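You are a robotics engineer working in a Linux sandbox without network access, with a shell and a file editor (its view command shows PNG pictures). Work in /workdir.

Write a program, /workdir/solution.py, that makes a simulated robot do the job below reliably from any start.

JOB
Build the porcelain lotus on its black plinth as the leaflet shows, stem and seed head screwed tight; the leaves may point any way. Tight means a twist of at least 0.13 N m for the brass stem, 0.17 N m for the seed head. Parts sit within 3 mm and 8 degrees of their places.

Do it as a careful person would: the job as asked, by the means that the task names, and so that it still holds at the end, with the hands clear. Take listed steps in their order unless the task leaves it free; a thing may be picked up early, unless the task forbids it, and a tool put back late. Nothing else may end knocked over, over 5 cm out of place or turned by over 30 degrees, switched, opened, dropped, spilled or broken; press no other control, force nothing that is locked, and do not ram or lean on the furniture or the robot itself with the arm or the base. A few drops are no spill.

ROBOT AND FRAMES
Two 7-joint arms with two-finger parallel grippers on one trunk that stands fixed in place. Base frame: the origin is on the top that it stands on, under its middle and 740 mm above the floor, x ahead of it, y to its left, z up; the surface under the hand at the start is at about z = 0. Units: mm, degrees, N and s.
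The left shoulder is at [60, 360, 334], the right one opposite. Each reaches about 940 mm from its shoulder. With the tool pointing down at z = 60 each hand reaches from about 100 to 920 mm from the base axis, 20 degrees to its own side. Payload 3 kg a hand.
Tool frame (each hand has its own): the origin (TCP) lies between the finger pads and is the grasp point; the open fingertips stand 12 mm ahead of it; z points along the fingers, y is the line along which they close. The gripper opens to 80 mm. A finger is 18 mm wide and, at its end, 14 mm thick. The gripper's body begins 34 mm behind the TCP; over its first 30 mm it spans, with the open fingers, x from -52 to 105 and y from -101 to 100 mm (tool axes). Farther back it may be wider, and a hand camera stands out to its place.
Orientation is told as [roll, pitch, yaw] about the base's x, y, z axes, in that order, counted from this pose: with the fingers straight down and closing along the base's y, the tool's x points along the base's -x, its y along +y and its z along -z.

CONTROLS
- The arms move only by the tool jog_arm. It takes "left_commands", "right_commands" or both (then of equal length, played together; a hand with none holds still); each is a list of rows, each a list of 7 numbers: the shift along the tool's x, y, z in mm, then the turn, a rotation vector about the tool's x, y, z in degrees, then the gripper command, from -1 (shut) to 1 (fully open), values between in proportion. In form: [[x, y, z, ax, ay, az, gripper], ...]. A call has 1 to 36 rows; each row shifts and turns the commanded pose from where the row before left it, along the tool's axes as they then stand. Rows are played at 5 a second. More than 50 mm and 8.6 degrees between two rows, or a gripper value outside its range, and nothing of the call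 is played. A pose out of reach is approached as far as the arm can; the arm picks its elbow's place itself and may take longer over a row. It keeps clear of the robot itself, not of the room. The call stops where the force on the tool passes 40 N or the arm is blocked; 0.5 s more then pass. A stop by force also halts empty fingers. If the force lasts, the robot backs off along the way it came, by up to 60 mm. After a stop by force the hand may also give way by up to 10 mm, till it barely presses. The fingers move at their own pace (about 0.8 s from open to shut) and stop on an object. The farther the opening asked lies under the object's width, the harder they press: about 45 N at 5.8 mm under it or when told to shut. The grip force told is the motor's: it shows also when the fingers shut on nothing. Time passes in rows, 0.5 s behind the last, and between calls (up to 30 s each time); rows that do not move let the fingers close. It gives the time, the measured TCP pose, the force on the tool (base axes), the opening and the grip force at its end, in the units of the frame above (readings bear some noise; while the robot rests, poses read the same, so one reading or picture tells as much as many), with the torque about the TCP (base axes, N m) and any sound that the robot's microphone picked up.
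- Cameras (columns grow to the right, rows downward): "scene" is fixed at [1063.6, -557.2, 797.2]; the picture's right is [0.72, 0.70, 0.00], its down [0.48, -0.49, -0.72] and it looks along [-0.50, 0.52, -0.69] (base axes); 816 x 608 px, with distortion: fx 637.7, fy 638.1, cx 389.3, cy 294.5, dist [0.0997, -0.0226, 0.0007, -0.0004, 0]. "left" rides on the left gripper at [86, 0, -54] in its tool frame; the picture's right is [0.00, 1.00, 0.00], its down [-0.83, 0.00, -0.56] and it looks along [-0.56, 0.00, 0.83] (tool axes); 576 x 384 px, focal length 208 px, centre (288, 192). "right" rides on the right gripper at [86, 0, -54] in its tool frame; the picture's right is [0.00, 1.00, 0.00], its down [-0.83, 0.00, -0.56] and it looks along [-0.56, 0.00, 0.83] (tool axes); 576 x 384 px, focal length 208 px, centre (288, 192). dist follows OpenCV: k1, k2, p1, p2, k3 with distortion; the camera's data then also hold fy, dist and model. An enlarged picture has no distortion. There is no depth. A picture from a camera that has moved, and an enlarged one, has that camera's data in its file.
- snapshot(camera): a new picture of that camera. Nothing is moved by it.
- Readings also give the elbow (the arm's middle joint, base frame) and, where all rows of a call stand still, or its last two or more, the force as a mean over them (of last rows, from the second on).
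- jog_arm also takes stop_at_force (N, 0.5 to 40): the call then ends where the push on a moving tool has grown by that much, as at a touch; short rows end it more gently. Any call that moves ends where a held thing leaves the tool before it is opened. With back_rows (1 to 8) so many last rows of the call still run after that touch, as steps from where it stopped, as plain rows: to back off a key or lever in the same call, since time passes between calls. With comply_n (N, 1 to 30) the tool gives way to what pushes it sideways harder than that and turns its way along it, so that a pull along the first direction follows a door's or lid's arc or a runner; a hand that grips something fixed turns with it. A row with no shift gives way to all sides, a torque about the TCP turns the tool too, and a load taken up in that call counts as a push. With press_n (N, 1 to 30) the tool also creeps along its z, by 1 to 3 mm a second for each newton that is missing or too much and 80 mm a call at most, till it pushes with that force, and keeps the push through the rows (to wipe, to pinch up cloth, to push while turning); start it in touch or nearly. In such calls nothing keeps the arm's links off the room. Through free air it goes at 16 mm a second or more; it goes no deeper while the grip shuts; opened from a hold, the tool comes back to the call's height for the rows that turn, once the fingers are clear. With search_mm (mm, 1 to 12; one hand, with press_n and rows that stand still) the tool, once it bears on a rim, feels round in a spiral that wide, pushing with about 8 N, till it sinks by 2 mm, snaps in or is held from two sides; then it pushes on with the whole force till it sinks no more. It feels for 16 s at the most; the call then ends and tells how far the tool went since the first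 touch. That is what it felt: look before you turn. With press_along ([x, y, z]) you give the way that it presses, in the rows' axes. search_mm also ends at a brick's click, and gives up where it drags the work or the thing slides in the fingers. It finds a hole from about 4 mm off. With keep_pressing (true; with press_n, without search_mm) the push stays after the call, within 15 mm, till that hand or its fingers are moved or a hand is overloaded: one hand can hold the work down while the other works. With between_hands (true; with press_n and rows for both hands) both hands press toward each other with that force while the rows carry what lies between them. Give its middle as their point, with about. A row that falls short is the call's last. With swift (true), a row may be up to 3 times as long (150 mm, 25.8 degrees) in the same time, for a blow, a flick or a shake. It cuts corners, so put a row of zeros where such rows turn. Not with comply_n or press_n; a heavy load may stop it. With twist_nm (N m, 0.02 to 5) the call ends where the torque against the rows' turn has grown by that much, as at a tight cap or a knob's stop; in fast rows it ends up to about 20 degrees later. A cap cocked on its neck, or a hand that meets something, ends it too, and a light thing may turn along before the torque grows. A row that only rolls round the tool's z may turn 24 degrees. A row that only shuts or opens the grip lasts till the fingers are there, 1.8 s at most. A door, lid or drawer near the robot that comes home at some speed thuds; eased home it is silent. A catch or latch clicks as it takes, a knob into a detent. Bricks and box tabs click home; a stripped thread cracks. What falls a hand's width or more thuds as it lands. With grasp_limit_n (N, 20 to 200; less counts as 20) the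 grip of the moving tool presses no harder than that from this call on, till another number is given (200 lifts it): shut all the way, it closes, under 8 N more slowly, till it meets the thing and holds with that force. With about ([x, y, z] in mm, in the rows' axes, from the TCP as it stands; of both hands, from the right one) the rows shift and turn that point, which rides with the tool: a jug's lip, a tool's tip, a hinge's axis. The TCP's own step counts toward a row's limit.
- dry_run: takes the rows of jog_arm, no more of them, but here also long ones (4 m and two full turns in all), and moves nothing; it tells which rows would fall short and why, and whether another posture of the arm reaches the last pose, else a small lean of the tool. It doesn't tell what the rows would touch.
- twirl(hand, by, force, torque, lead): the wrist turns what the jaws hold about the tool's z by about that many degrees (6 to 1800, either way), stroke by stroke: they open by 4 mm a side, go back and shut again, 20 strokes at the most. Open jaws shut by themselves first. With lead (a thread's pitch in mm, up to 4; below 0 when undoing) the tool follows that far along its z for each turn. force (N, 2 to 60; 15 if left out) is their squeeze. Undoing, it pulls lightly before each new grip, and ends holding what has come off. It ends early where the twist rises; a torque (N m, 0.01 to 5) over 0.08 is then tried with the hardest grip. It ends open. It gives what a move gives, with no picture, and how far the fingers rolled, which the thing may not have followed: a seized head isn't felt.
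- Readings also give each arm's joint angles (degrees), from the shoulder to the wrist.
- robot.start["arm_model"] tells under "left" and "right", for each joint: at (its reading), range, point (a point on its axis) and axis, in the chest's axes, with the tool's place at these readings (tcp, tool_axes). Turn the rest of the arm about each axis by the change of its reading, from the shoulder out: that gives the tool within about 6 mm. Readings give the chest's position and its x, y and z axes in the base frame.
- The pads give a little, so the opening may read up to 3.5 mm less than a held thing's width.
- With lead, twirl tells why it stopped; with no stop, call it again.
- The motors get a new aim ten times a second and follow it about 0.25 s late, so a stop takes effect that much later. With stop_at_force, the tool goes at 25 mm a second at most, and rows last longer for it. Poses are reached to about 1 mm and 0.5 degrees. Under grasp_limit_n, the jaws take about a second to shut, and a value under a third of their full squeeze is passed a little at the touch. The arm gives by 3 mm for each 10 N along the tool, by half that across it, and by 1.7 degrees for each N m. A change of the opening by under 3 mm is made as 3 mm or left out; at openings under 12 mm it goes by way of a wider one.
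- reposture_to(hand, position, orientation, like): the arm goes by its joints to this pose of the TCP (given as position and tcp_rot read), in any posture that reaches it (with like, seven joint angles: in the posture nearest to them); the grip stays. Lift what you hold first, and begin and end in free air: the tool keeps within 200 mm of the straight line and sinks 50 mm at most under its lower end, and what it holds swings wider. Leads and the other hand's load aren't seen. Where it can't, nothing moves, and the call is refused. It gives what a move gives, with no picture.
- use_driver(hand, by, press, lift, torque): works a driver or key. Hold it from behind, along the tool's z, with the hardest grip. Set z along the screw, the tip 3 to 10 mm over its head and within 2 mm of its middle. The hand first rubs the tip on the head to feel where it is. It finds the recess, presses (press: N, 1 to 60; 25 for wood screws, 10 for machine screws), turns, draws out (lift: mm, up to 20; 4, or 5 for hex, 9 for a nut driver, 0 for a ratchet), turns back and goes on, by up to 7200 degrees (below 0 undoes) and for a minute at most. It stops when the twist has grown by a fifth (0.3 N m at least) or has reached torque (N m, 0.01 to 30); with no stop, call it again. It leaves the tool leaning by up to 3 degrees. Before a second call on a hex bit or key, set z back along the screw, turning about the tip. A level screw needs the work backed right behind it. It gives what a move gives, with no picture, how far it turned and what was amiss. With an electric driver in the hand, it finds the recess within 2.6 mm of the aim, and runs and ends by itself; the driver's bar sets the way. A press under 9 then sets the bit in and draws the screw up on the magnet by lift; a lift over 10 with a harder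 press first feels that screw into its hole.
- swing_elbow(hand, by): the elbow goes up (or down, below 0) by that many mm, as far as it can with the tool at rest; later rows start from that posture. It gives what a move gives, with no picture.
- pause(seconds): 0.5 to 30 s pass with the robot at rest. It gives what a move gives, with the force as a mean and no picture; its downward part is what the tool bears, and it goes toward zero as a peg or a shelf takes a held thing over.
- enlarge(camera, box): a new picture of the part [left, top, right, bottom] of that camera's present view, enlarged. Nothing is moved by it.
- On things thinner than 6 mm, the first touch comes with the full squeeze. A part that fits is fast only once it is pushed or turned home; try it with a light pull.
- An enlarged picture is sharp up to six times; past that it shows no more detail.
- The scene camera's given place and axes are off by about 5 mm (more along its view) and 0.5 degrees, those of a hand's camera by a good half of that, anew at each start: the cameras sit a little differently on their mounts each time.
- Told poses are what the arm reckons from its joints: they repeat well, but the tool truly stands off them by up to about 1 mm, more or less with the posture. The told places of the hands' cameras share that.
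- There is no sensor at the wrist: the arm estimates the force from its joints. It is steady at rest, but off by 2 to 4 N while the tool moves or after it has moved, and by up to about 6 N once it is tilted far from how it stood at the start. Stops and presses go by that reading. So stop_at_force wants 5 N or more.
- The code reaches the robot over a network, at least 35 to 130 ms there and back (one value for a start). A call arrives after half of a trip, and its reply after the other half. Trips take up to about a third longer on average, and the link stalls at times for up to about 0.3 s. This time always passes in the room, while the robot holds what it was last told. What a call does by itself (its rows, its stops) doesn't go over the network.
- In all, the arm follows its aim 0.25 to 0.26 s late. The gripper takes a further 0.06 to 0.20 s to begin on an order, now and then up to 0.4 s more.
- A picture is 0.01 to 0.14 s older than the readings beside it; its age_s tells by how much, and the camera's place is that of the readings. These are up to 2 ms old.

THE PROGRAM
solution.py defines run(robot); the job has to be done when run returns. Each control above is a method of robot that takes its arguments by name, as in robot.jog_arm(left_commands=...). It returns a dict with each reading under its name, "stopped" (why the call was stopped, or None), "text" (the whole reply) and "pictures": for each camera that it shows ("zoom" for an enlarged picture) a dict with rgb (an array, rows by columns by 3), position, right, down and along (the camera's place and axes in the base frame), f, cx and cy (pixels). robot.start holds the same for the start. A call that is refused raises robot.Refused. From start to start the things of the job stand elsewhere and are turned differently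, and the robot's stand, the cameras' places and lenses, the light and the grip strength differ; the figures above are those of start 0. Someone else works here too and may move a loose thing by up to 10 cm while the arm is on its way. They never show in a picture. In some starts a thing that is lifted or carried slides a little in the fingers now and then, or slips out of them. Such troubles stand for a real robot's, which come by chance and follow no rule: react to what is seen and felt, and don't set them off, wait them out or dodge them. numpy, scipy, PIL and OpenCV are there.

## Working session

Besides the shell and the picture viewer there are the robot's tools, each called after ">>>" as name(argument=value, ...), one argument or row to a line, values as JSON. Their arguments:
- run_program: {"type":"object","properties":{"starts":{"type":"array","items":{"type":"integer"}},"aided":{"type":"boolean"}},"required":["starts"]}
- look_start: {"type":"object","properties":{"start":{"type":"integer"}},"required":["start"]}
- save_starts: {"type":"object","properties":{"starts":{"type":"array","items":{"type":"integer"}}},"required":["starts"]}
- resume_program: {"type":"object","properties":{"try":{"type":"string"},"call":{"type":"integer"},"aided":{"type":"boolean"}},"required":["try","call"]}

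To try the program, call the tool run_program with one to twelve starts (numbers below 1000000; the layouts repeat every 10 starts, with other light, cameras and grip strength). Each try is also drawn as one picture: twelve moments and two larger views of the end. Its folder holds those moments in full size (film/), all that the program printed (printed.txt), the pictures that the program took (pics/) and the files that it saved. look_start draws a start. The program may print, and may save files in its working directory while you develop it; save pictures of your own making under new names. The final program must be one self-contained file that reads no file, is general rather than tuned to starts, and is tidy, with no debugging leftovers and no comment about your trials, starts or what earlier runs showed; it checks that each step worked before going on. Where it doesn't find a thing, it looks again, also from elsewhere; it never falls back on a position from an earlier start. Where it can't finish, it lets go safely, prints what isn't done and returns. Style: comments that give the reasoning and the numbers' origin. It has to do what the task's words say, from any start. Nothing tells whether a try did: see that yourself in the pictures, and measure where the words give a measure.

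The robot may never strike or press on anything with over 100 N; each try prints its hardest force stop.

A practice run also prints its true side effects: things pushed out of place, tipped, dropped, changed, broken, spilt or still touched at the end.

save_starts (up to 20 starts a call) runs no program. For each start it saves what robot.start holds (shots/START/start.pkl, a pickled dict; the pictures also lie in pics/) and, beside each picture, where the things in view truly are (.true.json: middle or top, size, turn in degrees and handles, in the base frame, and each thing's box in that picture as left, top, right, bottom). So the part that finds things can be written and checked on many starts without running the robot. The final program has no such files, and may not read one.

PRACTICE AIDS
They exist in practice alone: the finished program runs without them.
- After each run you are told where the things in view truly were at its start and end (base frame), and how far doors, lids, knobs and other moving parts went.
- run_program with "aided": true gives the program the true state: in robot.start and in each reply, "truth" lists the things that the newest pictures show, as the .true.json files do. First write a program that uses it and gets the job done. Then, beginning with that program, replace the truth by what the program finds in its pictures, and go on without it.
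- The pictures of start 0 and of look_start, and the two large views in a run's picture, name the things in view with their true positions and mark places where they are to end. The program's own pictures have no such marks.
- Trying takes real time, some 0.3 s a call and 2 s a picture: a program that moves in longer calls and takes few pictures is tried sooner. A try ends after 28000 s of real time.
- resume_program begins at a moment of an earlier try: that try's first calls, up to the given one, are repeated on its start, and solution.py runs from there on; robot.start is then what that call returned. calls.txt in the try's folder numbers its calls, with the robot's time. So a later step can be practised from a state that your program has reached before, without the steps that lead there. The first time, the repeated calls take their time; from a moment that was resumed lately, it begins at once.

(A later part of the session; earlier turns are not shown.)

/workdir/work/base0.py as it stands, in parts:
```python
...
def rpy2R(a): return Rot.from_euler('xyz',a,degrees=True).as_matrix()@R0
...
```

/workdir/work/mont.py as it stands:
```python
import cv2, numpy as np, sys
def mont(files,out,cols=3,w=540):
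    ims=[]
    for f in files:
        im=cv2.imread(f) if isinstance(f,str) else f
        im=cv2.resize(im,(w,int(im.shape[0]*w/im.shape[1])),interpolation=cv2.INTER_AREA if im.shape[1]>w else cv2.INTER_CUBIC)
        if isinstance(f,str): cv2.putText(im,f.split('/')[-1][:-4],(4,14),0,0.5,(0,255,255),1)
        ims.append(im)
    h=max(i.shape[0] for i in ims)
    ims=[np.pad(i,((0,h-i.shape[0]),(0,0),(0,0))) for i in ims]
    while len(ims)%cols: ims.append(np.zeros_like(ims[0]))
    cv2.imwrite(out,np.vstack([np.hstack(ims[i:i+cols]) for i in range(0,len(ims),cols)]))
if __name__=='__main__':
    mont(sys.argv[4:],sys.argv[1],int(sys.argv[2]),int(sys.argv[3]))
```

>>> resume_program(
  try="005_start4",
  call=29,
  aided=true,
)

```text
start 4: the program ran to its end; ended at 173 s after 56 calls; force stops 0; side effects: lo plinth is still touched; picture: runs/012_start4/film.png
truly, at the start (base frame, mm): lotus plinth middle [470.0, -10.0, 21.0], turned 90.0 degrees; stem bead middle [620.0, -220.0, 19.0], turned 90.0 degrees; large lotus leaf middle [608.0, -327.0, 17.0], turned -92.0 degrees; stem bead middle [555.0, -220.0, 19.0], turned 90.0 degrees; small lotus leaf middle [512.0, -321.0, 17.0], turned -86.0 degrees; stem bead middle [490.0, -220.0, 19.0], turned 90.0 degrees; sepal ring middle [425.0, -383.0, 16.0], turned -69.0 degrees; widest petal ring middle [400.0, 373.0, 32.0], turned -63.0 degrees; wide petal ring middle [615.0, 249.0, 30.0], turned 103.0 degrees; narrow petal ring middle [544.0, 456.0, 16.0], turned 98.0 degrees; smallest petal ring middle [497.0, 223.0, 22.0], turned 93.0 degrees; brass stem middle [395.0, -230.0, 101.0], turned 180.0 degrees; seed head middle [402.0, 219.0, 23.0], turned -177.0 degrees; petal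 board middle [513.0, 299.0, 5.0], turned 93.0 degrees; stem board middle [495.0, -300.0, 10.0], turned 90.0 degrees; lotus leaflet middle [174.0, 17.0, 133.0], turned 90.0 degrees
truly, at the end (base frame, mm): lotus plinth middle [470.0, -12.0, 21.0], turned 87.0 degrees; stem bead middle [620.0, -220.0, 19.0], turned 90.0 degrees; large lotus leaf middle [608.0, -327.0, 17.0], turned -92.0 degrees; stem bead middle [555.0, -220.0, 19.0], turned 90.0 degrees; small lotus leaf middle [512.0, -321.0, 17.0], turned -86.0 degrees; stem bead middle [490.0, -220.0, 19.0], turned 90.0 degrees; sepal ring middle [425.0, -383.0, 16.0], turned -69.0 degrees; widest petal ring middle [400.0, 373.0, 32.0], turned -63.0 degrees; wide petal ring middle [615.0, 249.0, 30.0], turned 103.0 degrees; narrow petal ring middle [544.0, 456.0, 16.0], turned 98.0 degrees; smallest petal ring middle [497.0, 223.0, 22.0], turned 93.0 degrees; brass stem middle [470.0, -12.0, 121.0], turned -176.0 degrees; seed head middle [402.0, 219.0, 23.0], turned -177.0 degrees; stem board middle [495.0, -300.0, 10.0], turned 90.0 degrees; petal board middle [513.0, 299.0, 5.0], turned 93.0 degrees; lotus leaflet middle [174.0, 17.0, 133.0], turned 90.0 degrees
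.9] T [0.22, -0.26, -0.29] w 36.0 0.1 []
r [471.1, -17.0, 46.1] [470.8, -16.8, 46.5] [1.2, 67.9, -77.0] F [-1.7, -3.6, -0.2] T [0.33, -0.4, -0.23] w 36.0 0.1 []
r grip [471.1, -17.3, 46.0] [0.9, 67.6, -77.5] F [-0.1, -6.4, -0.5] T [0.14, -0.23, -0.28] w 23.8 18.4 []
   [('lotu', [470.0, -12.0, 21.0], 87), ('bras', [470.0, -12.0, 121.0], -168)]
r turn [469.7, -16.3, 45.9] [0.4, 67.9, -89.9] F [-1.3, -2.2, -0.5] T [0.54, -0.16, -0.32] w 23.4 17.6 []
   [('lotu', [470.0, -12.0, 21.0], 87), ('bras', [470.0, -12.0, 121.0], -171)]
r turn [468.7, -16.3, 46.1] [0.7, 67.6, -101.6] F [0.6, -0.4, 0.3] T [0.15, -0.26, -0.13] w 23.0 16.9 []
   [('lotu', [470.0, -12.0, 21.0], 87), ('bras', [470.0, -12.0, 121.0], -175)]
r grip [468.0, -17.0, 46.3] [0.3, 67.8, -101.9] F [-0.6, -2.1, 0.5] T [0.18, -0.18, -0.07] w 36.0 0.0 []
r [471.1, -17.0, 46.1] [471.5, -17.3, 46.1] [0.8, 67.9, -77.4] F [-3.1, -5.2, 1.8] T [0.05, -0.13, -0.36] w 36.0 0.0 []
r grip [470.9, -17.4, 46.4] [1.0, 68.0, -77.4] F [-4.2, -5.8, 2.9] T [-0.03, -0.21, -0.49] w 23.6 19.0 []
   [('lotu', [470.0, -12.0, 21.0], 87), ('bras', [470.0, -12.0, 121.0], -175)]
r turn [469.9, -15.5, 46.0] [0.7, 68.1, -89.4] F [-1.6, -0.7, 0.2] T [0.23, -0.23, -0.48] w 23.8 19.5 []
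   [('lotu', [470.0, -12.0, 21.0], 87), ('bras', [470.0, -12.0, 121.0], -175)]
r turn [468.9, -15.7, 46.1] [1.1, 68.1, -101.0] F [0.0, -1.0, 1.6] T [-0.08, -0.08, -0.17] w 23.0 17.6 []
   [('lotu', [470.0, -12.0, 21.0], 87), ('bras', [470.0, -12.0, 121.0], -175)]
r grip [468.0, -15.9, 46.2] [1.1, 68.1, -101.0] F [-1.7, -1.7, 0.9] T [0.05, -0.1, -0.25] w 36.0 0.0 []
r [471.1, -17.0, 46.1] [471.8, -17.3, 45.9] [-0.4, 68.0, -78.6] F [-2.0, -5.9, -1.2] T [0.15, -0.33, -0.42] w 36.0 0.2 []
r grip [470.9, -17.5, 46.1] [0.9, 68.0, -77.5] F [-3.0, -7.1, 0.5] T [0.09, -0.37, -0.26] w 23.5 24.1 []
   [('lotu', [470.0, -12.0, 21.0], 87), ('bras', [470.0, -12.0, 121.0], -175)]
r turn [469.7, -16.1, 46.1] [0.1, 67.7, -90.1] F [-1.7, -2.1, 0.1] T [0.17, -0.12, -0.34] w 23.6 24.6 []
   [('lotu', [470.0, -12.0, 21.0], 87), ('bras', [470.0, -12.0, 121.0], -176)]
r turn [468.9, -16.2, 45.9] [1.0, 67.9, -101.1] F [1.8, -0.3, -0.7] T [0.27, -0.13, -0.02] w 22.9 24.2 []
   [('lotu', [470.0, -12.0, 21.0], 87), ('bras', [470.0, -12.0, 121.0], -176)]
r grip [468.9, -16.2, 46.1] [1.1, 67.9, -101.0] F [-0.8, -1.4, -0.6] T [0.27, -0.12, -0.12] w 35.9 0.1 []
r [469.8, -72.8, 68.6] [469.3, -71.9, 68.4] [-0.6, 67.9, -90.8] F [-2.7, -1.5, 0.1] T [0.19, -0.17, -0.39] w 35.9 0.0 []
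```

View /workdir/work/a.png

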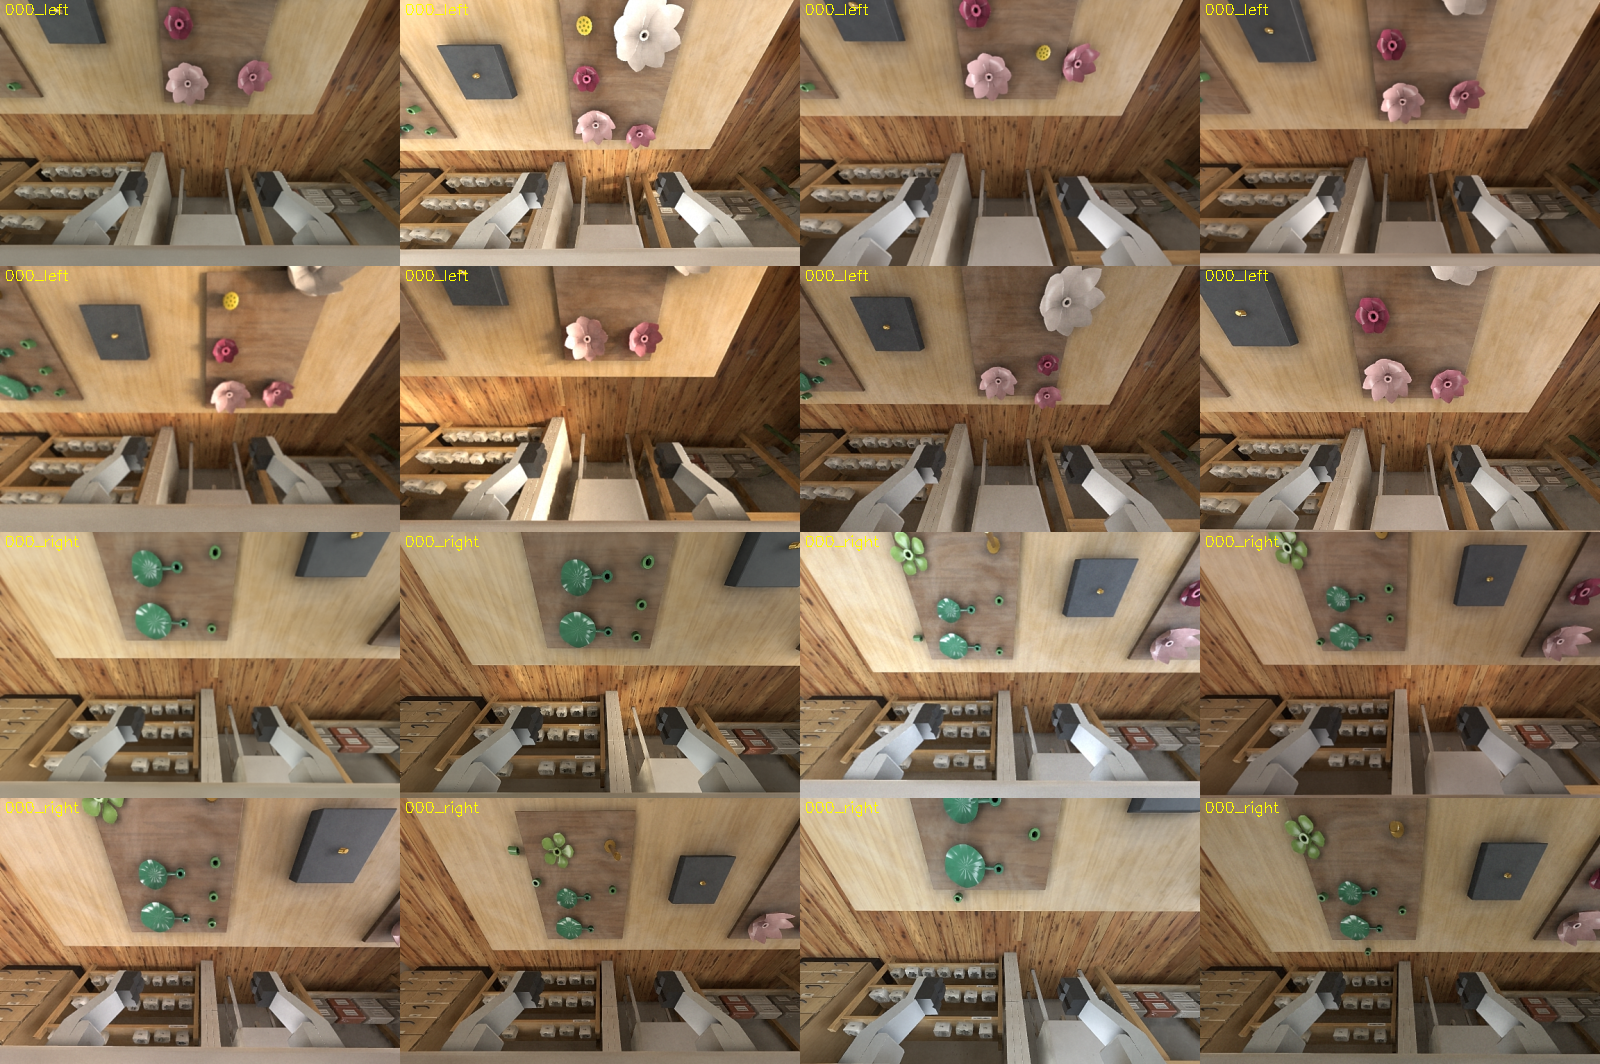

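```bash
cd /workdir/runs/012_start4; head -12 printed.txt | cut -c1-250; python3 ../../work/mont.py ../../work/a.png 4 400 hold.png pre.png g0a.png g0b.png; cd ../..; python3 -c "
import pickle,numpy as np,sys
sys.path.insert(0,'work')
from base0 import *
for i in range(0,20,2):
    d=pickle.load(open(f'shots/{i}/start.pkl','rb')); o=[]
    for h in('left','right'):
        c=d['pictures'][h]; R=rpy2R(d[h+'_tcp_rot']); a=R.T@c['along']
        o+=[np.round(R.T@(c['position']-d[h+'_position'])),round(np.degrees(np.arctan2(-a[0],a[2])),1),c['f'],c['rgb'].shape[:2],'dist' in c]
    print(i,*o)
"
```

```text
every row is in reach
r grip [469.7, -10.4, 184.3] [0.0, 1.4, 101.1] F [-2.0, 0.2, 3.8] T [0.11, -0.05, 0.02] w 30.0 0.2 []
r [469.8, -10.7, 260.0] [469.4, -11.3, 260.3] [0.0, 1.4, 101.1] F [0.4, 0.4, 0.6] T [0.03, 0.19, -0.17] w 30.0 0.0 []
l [512.0, 34.0, 48.0] [511.7, 33.5, 47.4] [-0.1, 67.9, 79.9] F [1.8, 2.0, -1.4] T [-0.17, 0.05, -0.08] w 0.0 18.4 []
l still [513.0, 33.1, 42.9] [-0.7, 68.4, 79.2] F [1.4, 1.1, 15.7] T [-0.16, 0.1, -0.13] w 0.0 17.6 []
r [480.8, -62.4, 64.9] [480.6, -62.0, 64.7] [-0.2, 67.8, -78.4] F [-2.3, -2.1, 0.9] T [0.22, -0.26, -0.29] w 36.0 0.1 []
r [471.1, -17.0, 46.1] [470.8, -16.8, 46.5] [1.2, 67.9, -77.0] F [-1.7, -3.6, -0.2] T [0.33, -0.4, -0.23] w 36.0 0.1 []
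r grip [471.1, -17.3, 46.0] [0.9, 67.6, -77.5] F [-0.1, -6.4, -0.5] T [0.14, -0.23, -0.28] w 23.8 18.4 []
   [('lotu', [470.0, -12.0, 21.0], 87), ('bras', [470.0, -12.0, 121.0], -168)]
r turn [469.7, -16.3, 45.9] [0.4, 67.9, -89.9] F [-1.3, -2.2, -0.5] T [0.54, -0.16, -0.32] w 23.4 17.6 []
   [('lotu', [470.0, -12.0, 21.0], 87), ('bras', [470.0, -12.0, 121.0], -171)]
r turn [468.7, -16.3, 46.1] [0.7, 67.6, -101.6] F [0.6, -0.4, 0.3] T [0.15, -0.26, -0.13] w 23.0 16.9 []
0 [ 87.  -0. -55.] 34.1 207.7 (384, 576) False [ 86.  -0. -54.] 34.1 207.7 (384, 576) False
2 [ 87.   0. -55.] 34.2 207.7 (384, 576) False [ 86.   0. -54.] 34.2 207.7 (384, 576) False
4 [ 86.  -0. -55.] 34.2 207.7 (384, 576) False [ 86.   1. -54.] 34.1 207.7 (384, 576) False
6 [ 86.   0. -54.] 34.2 207.7 (384, 576) False [ 86.  -0. -54.] 34.3 207.7 (384, 576) False
8 [ 86.   0. -55.] 34.2 207.7 (384, 576) False [ 86.   0. -54.] 34.1 207.7 (384, 576) False
10 [ 86.   0. -55.] 34.3 207.7 (384, 576) False [ 86.   0. -54.] 34.3 207.7 (384, 576) False
12 [ 87.   0. -55.] 34.1 207.7 (384, 576) False [ 86.  -0. -54.] 34.1 207.7 (384, 576) False
14 [ 86.  -0. -56.] 34.1 207.7 (384, 576) False [ 86.   0. -54.] 34.2 207.7 (384, 576) False
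16 [ 86.  -0. -55.] 34.2 207.7 (384, 576) False [ 86.  -0. -54.] 34.2 207.7 (384, 576) False
18 [ 86.  -0. -55.] 34.2 207.7 (384, 576) False [ 86.  -0. -54.] 34.2 207.7 (384, 576) False
```

View /workdir/work/a.png

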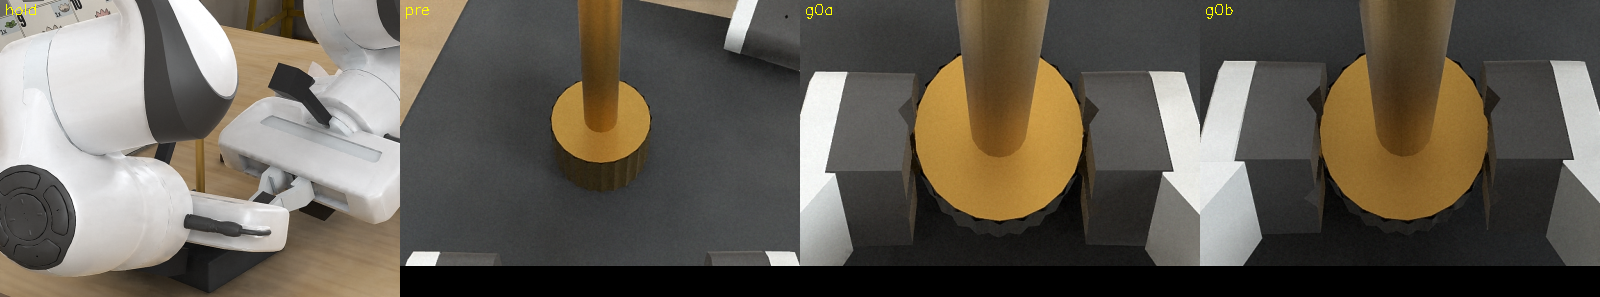

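```bash
cd /workdir; ls; ls work runs; cat work/base0.py
```

```text
pics
runs
shots
solution.py
start0
work
runs:
002_start3
003_start4
004_start4
005_start4
006_start4
007_start4
008_start4
009_start4
010_start4
011_start4
012_start4

work:
a.png
b.png
base0.py
c.png
kin.py
leaf.png
m0.png
m1.png
mont.py
side.py
import numpy as np, cv2, pickle, time
from scipy.spatial.transform import Rotation as Rot
R0=np.diag([-1.,1,-1])
def rpy2R(a): return Rot.from_euler('xyz',a,degrees=True).as_matrix()@R0
def R2rpy(R): return Rot.from_matrix(R@R0).as_euler('xyz',degrees=True)
def D(yaw=0,pitch=0): return rpy2R([0,pitch,yaw])
class Bot:
    def __init__(s,robot):
        s.r=robot; s.last=robot.start
        s.g={h:(1. if robot.start[h+'_width']>75 else -1.) for h in('left','right')}
    def pose(s,h):
        return np.array(s.last[h+'_position'],float), rpy2R(s.last[h+'_tcp_rot'])
    def rows(s,h,p,R,step=45,ang=8,g=None):
        p0,Rr=s.pose(h)
        if R is None: R=Rr
        rv=Rot.from_matrix(Rr.T@R).as_rotvec()
        n=int(max(1,np.ceil(np.linalg.norm(p-p0)/step),np.ceil(np.degrees(np.linalg.norm(rv))/ang)))
        out=[];Rc=Rr
        if g is not None: s.g[h]=g
        for i in range(n):
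            out.append(list(Rc.T@(np.array(p)-p0)/n)+list(np.degrees(rv)/n)+[s.g[h]])
            Rc=Rc@Rot.from_rotvec(rv/n).as_matrix()
        return [[float(v) for v in r] for r in out]
    def rep(s,h,tag=''):
        l=s.last
        extra=[x for x in l['text'].split('\n') if not x.startswith(('left','right','chest','clock'))]
        print(h[0],tag,l[h+'_position'],l[h+'_tcp_rot'],'F',l[h+'_force'],'T',l[h+'_ft_torque'],'w',l[h+'_width'],l[h+'_grasp_force'],extra)
    def move(s,h,p,R=None,step=45,g=None,fine=0,quiet=False,**k):
        rows=s.rows(h,np.array(p,float),R,step,g=g)
        for i in range(0,len(rows),36):
            s.last=s.r.jog_arm(**{h+'_commands':rows[i:i+36]},**k)
            if s.last['stopped']: break
        for i in range(fine):
            if s.last['stopped']: break
            s.last=s.r.jog_arm(**{h+'_commands':s.rows(h,np.array(p,float),R)})
        if not quiet or s.last['stopped']: s.rep(h,str(np.round(p,1).tolist()))
        return s.last
    def grip(s,h,w,**k):
        s.g[h]=w/40-1
        s.last=s.r.jog_arm(**{h+'_commands':[[0,0,0,0,0,0,s.g[h]]]},**k); s.rep(h,'grip')
    def still(s,h,n=3,**k):
        s.last=s.r.jog_arm(**{h+'_commands':[[0,0,0,0,0,0,s.g[h]]]*n},**k); s.rep(h,'still')
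    def call(s,h,name,**k):
        s.last=getattr(s.r,name)(hand=h,**k); s.rep(h,name)
    def truth(s,*names,cam='scene'):
        r=s.r.snapshot(camera=cam); s.sc=r['pictures'][cam]
        T=r['truth']
        for t in T:
            if any(n in t['name'] for n in names): print('   TRUE',t['name'],t['centre'],t['yaw'],t['tilt'],t['foot_top_z'])
        return T
def save(name,pic):
    pickle.dump(pic,open(name+'.pkl','wb'))
    cv2.imwrite(name+'.png',pic['rgb'][...,::-1])
def proj(c,P):
    d=np.array(P,float)-c['position']; z=d@c['along']
    x,y=d@c['right']/z,d@c['down']/z
    if 'dist' in c:
        k=c['dist']; r2=x*x+y*y; s=1+k[0]*r2+k[1]*r2*r2; x*=s;y*=s
    return np.array([c['cx']+c['f']*x,c['cy']+c['f']*y]),z
def zoom(robot,cam,P,mm,name,c=None):
    if c is None: c=robot.snapshot(camera=cam)['pictures'][cam]
    (u,v),z=proj(c,P); H,W=c['rgb'].shape[:2]
    w=min(W/2,max(W/12,mm/2*c['f']/z)); h=w*H/W
    u=np.clip(u,w,W-w); v=np.clip(v,h,H-h)
    r=robot.enlarge(camera=cam,box=[int(u-w),int(v-h),int(u+w),int(v+h)]); save(name,r['pictures']['zoom'])
```

View /workdir/start0/pics/000_scene.png

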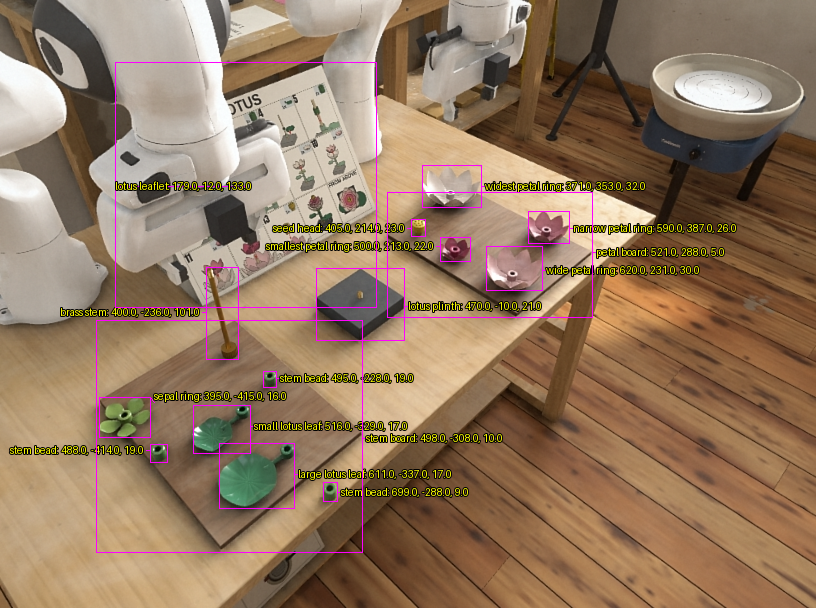

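```bash
cd /workdir; cat work/kin.py work/mont.py; python3 - <<'E'
import json,glob
for s in range(10):
    T={}
    for f in sorted(glob.glob(f'shots/{s}/pics/*.true.json')):
        d=json.load(open(f))
        L=d if isinstance(d,list) else d.get('things',d)
        for t in L: T[t['name']+str(t['centre'])]=t
    print(s,'; '.join(f"{t['name'][:14]} {t['centre']} y{t['yaw']}"+(f" T{t['tilt']}" if t['tilt'] else '') for t in T.values() if 'leaflet' not in t['name'] and 'board' not in t['name']))
E
```

```text
import numpy as np, pickle
from scipy.spatial.transform import Rotation as Rot
R0=np.diag([-1.,1,-1])
def D(yaw=0,pitch=0): return Rot.from_euler('xyz',[0,pitch,yaw],degrees=True).as_matrix()@R0
M=pickle.load(open('/workdir/shots/0/start.pkl','rb'))['arm_model']
def fk(h,q):
    m=M[h]; R=np.eye(3); t=np.array([0,0,334.]); P=[];A=[]
    for p,a,q0,qi in zip(m['point'],m['axis'],m['at'],q):
        p=np.array(p);a=np.array(a)
        P.append(R@p+t);A.append(R@a)
        Q=Rot.from_rotvec(a*np.radians(qi-q0)).as_matrix()
        t=t+R@(p-Q@p); R=R@Q
    return R@np.array(m['tcp'])+t, R@np.array(m['tool_axes']).T, np.array(P), np.array(A)
def ik(h,p,R,q,it=30):
    q=np.array(q,float)
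    for i in range(it):
        p0,Rr,P,A=fk(h,q)
        e=np.r_[(p-p0)/300,Rot.from_matrix(R@Rr.T).as_rotvec()]
        J=np.vstack([np.cross(A,p0-P).T/300,A.T])
        Ji=J.T@np.linalg.inv(J@J.T+1e-4*np.eye(6))
        n=np.zeros(7); n[2]=-np.radians(q[2])*.3
        q+=np.degrees(np.clip(Ji@e+(np.eye(7)-Ji@J)@n,-.3,.3))
    return q,np.linalg.norm(e)
if __name__=='__main__':
    h='right'
    for p in ([470,-10,220],[470,-10,110],[699,-320,18],[400,-440,18]):
      for pitch in (36,78):
        if pitch>50 and p[2]<50: continue
        print(p,pitch)
        for yaw in (-120,-90,-60,-30,0,45,90,135,180,210,240):
            q=M[h]['at']
            for f in np.linspace(0,1,8): q,e=ik(h,np.array(p),D(yaw*f,0),q,8)
            for f in np.linspace(0,1,6): q,e=ik(h,np.array(p),D(yaw,pitch*f),q,10)
            lim=np.array(M[h]['range']); mg=np.minimum(q-lim[:,0],lim[:,1]-q)
            print('  ',yaw,np.round(q).astype(int).tolist(),'margin',int(mg.min()),'j',mg.argmin()+1,'' if e<.01 else 'FAR')
import cv2, numpy as np, sys
def mont(files,out,cols=3,w=540):
    ims=[]
    for f in files:
        im=cv2.imread(f) if isinstance(f,str) else f
        im=cv2.resize(im,(w,int(im.shape[0]*w/im.shape[1])),interpolation=cv2.INTER_AREA if im.shape[1]>w else cv2.INTER_CUBIC)
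        if isinstance(f,str): cv2.putText(im,f.split('/')[-1][:-4],(4,14),0,0.5,(0,255,255),1)
        ims.append(im)
    h=max(i.shape[0] for i in ims)
    ims=[np.pad(i,((0,h-i.shape[0]),(0,0),(0,0))) for i in ims]
    while len(ims)%cols: ims.append(np.zeros_like(ims[0]))
    cv2.imwrite(out,np.vstack([np.hstack(ims[i:i+cols]) for i in range(0,len(ims),cols)]))
if __name__=='__main__':
    mont(sys.argv[4:],sys.argv[1],int(sys.argv[2]),int(sys.argv[3]))
0 lotus plinth [470.0, -10.0, 21.0] y90.0; stem bead [699.0, -288.0, 9.0] y-77.0; large lotus le [611.0, -337.0, 17.0] y-93.0; stem bead [488.0, -414.0, 19.0] y-119.0; small lotus le [516.0, -329.0, 17.0] y-87.0; stem bead [495.0, -228.0, 19.0] y89.0; sepal ring [395.0, -415.0, 16.0] y-170.0; widest petal r [371.0, 353.0, 32.0] y-42.0; wide petal rin [620.0, 231.0, 30.0] y99.0; narrow petal r [590.0, 387.0, 26.0] y85.0; smallest petal [500.0, 213.0, 22.0] y89.0; brass stem [400.0, -236.0, 101.0] y179.0; seed head [405.0, 214.0, 23.0] y179.0
1 lotus plinth [470.0, -10.0, 21.0] y90.0; stem bead [620.0, -220.0, 19.0] y90.0; large lotus le [609.0, -326.0, 17.0] y-92.0; stem bead [432.0, -355.0, 19.0] y125.0; small lotus le [513.0, -320.0, 17.0] y-86.0; stem bead [490.0, -220.0, 19.0] y90.0; sepal ring [382.0, -416.0, 16.0] y93.0; widest petal r [397.0, 389.0, 32.0] y162.0; wide petal rin [611.0, 232.0, 30.0] y96.0; narrow petal r [593.0, 393.0, 26.0] y-163.0; smallest petal [490.0, 220.0, 22.0] y86.0; brass stem [395.0, -230.0, 101.0] y180.0; seed head [395.0, 226.0, 23.0] y176.0
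2 lotus plinth [470.0, 40.0, 21.0] y90.0; stem bead [620.0, -170.0, 19.0] y90.0; large lotus le [609.0, -276.0, 17.0] y-92.0; stem bead [555.0, -170.0, 19.0] y90.0; small lotus le [513.0, -270.0, 17.0] y-86.0; stem bead [490.0, -170.0, 19.0] y90.0; sepal ring [413.0, -347.0, 16.0] y-122.0; widest petal r [400.0, 386.0, 32.0] y79.0; wide petal rin [601.0, 289.0, 30.0] y99.0; narrow petal r [631.0, 412.0, 26.0] y-168.0; smallest petal [481.0, 271.0, 22.0] y89.0; brass stem [395.0, -180.0, 101.0] y180.0; seed head [386.0, 273.0, 23.0] y179.0
3 lotus plinth [470.0, -10.0, 21.0] y90.0; stem bead [620.0, -220.0, 19.0] y90.0; large lotus le [609.0, -326.0, 17.0] y-92.0; stem bead [587.0, -439.0, 9.0] y1.0 T90; small lotus le [513.0, -320.0, 17.0] y-86.0; stem bead [490.0, -220.0, 19.0] y90.0; sepal ring [408.0, -397.0, 16.0] y-92.0; widest petal r [380.0, 388.0, 32.0] y-177.0; wide petal rin [595.0, 225.0, 30.0] y100.0; narrow petal r [568.0, 432.0, 17.0] y72.0 T6; smallest petal [475.0, 205.0, 22.0] y90.0; brass stem [395.0, -230.0, 101.0] y180.0; seed head [544.0, 342.0, 23.0] y116.0
4 lotus plinth [470.0, -10.0, 21.0] y90.0; stem bead [620.0, -220.0, 19.0] y90.0; large lotus le [608.0, -327.0, 17.0] y-92.0; stem bead [555.0, -220.0, 19.0] y90.0; small lotus le [512.0, -321.0, 17.0] y-86.0; stem bead [490.0, -220.0, 19.0] y90.0; sepal ring [425.0, -383.0, 16.0] y-69.0; widest petal r [400.0, 373.0, 32.0] y-63.0; wide petal rin [615.0, 249.0, 30.0] y103.0; narrow petal r [544.0, 456.0, 16.0] y98.0; smallest petal [497.0, 223.0, 22.0] y93.0; brass stem [395.0, -230.0, 101.0] y180.0; seed head [402.0, 219.0, 23.0] y-177.0
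5 lotus plinth [470.0, -10.0, 21.0] y90.0; stem bead [620.0, -411.0, 19.0] y-144.0; large lotus le [609.0, -326.0, 17.0] y-92.0; stem bead [555.0, -220.0, 19.0] y90.0; small lotus le [513.0, -320.0, 17.0] y-86.0; stem bead [490.0, -220.0, 19.0] y90.0; sepal ring [423.0, -416.0, 16.0] y-57.0; widest petal r [392.0, 345.0, 32.0] y-157.0; wide petal rin [615.0, 238.0, 30.0] y101.0; narrow petal r [598.0, 389.0, 26.0] y158.0; smallest petal [495.0, 217.0, 22.0] y91.0; brass stem [395.0, -230.0, 101.0] y180.0; seed head [400.0, 215.0, 23.0] y-179.0
6 lotus plinth [470.0, 40.0, 21.0] y90.0; stem bead [620.0, -170.0, 19.0] y90.0; large lotus le [609.0, -276.0, 17.0] y-92.0; stem bead [555.0, -170.0, 19.0] y90.0; small lotus le [513.0, -270.0, 17.0] y-86.0; stem bead [490.0, -170.0, 19.0] y90.0; sepal ring [401.0, -350.0, 16.0] y-57.0; widest petal r [351.0, 420.0, 29.0] y-151.0 T21; wide petal rin [624.0, 299.0, 30.0] y101.0; narrow petal r [617.0, 430.0, 26.0] y79.0; smallest petal [504.0, 277.0, 22.0] y91.0; brass stem [395.0, -180.0, 101.0] y180.0; seed head [409.0, 276.0, 23.0] y-179.0
7 lotus plinth [470.0, -10.0, 21.0] y90.0; stem bead [403.0, -445.0, 9.0] y-5.0 T90; large lotus le [609.0, -326.0, 17.0] y-92.0; stem bead [471.0, -406.0, 19.0] y-91.0; small lotus le [513.0, -320.0, 17.0] y-86.0; stem bead [490.0, -220.0, 19.0] y90.0; sepal ring [405.0, -342.0, 16.0] y90.0; widest petal r [417.0, 433.0, 24.0] y164.0 T9; wide petal rin [595.0, 225.0, 30.0] y100.0; narrow petal r [595.0, 366.0, 26.0] y-59.0; smallest petal [419.0, 299.0, 22.0] y99.0; brass stem [395.0, -230.0, 101.0] y180.0; seed head [346.0, 299.0, 23.0] y57.0
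8 lotus plinth [470.0, -10.0, 21.0] y90.0; stem bead [672.0, -370.0, 9.0] y-10.0; large lotus le [609.0, -326.0, 17.0] y-92.0; stem bead [555.0, -220.0, 19.0] y90.0; small lotus le [513.0, -320.0, 17.0] y-86.0; stem bead [424.0, -434.0, 9.0] y176.0 T90; sepal ring [405.0, -342.0, 16.0] y90.0; widest petal r [424.0, 381.0, 32.0] y98.0; wide petal rin [610.0, 236.0, 30.0] y102.0; narrow petal r [659.0, 382.0, 26.0] y-119.0; smallest petal [560.0, 367.0, 22.0] y-171.0; brass stem [395.0, -230.0, 101.0] y180.0; seed head [215.0, 303.0, 13.0] y-70.0
9 lotus plinth [470.0, -10.0, 21.0] y90.0; stem bead [699.0, -323.0, 9.0] y-72.0; large lotus le [609.0, -326.0, 17.0] y-92.0; stem bead [555.0, -220.0, 19.0] y90.0; small lotus le [513.0, -320.0, 17.0] y-86.0; stem bead [521.0, -402.0, 19.0] y-126.0; sepal ring [410.0, -404.0, 16.0] y-56.0; widest petal r [374.0, 336.0, 32.0] y-167.0; wide petal rin [595.0, 225.0, 30.0] y100.0; narrow petal r [607.0, 361.0, 26.0] y111.0; smallest petal [475.0, 205.0, 22.0] y90.0; brass stem [395.0, -230.0, 101.0] y180.0; seed head [380.0, 205.0, 23.0] y-180.0
```

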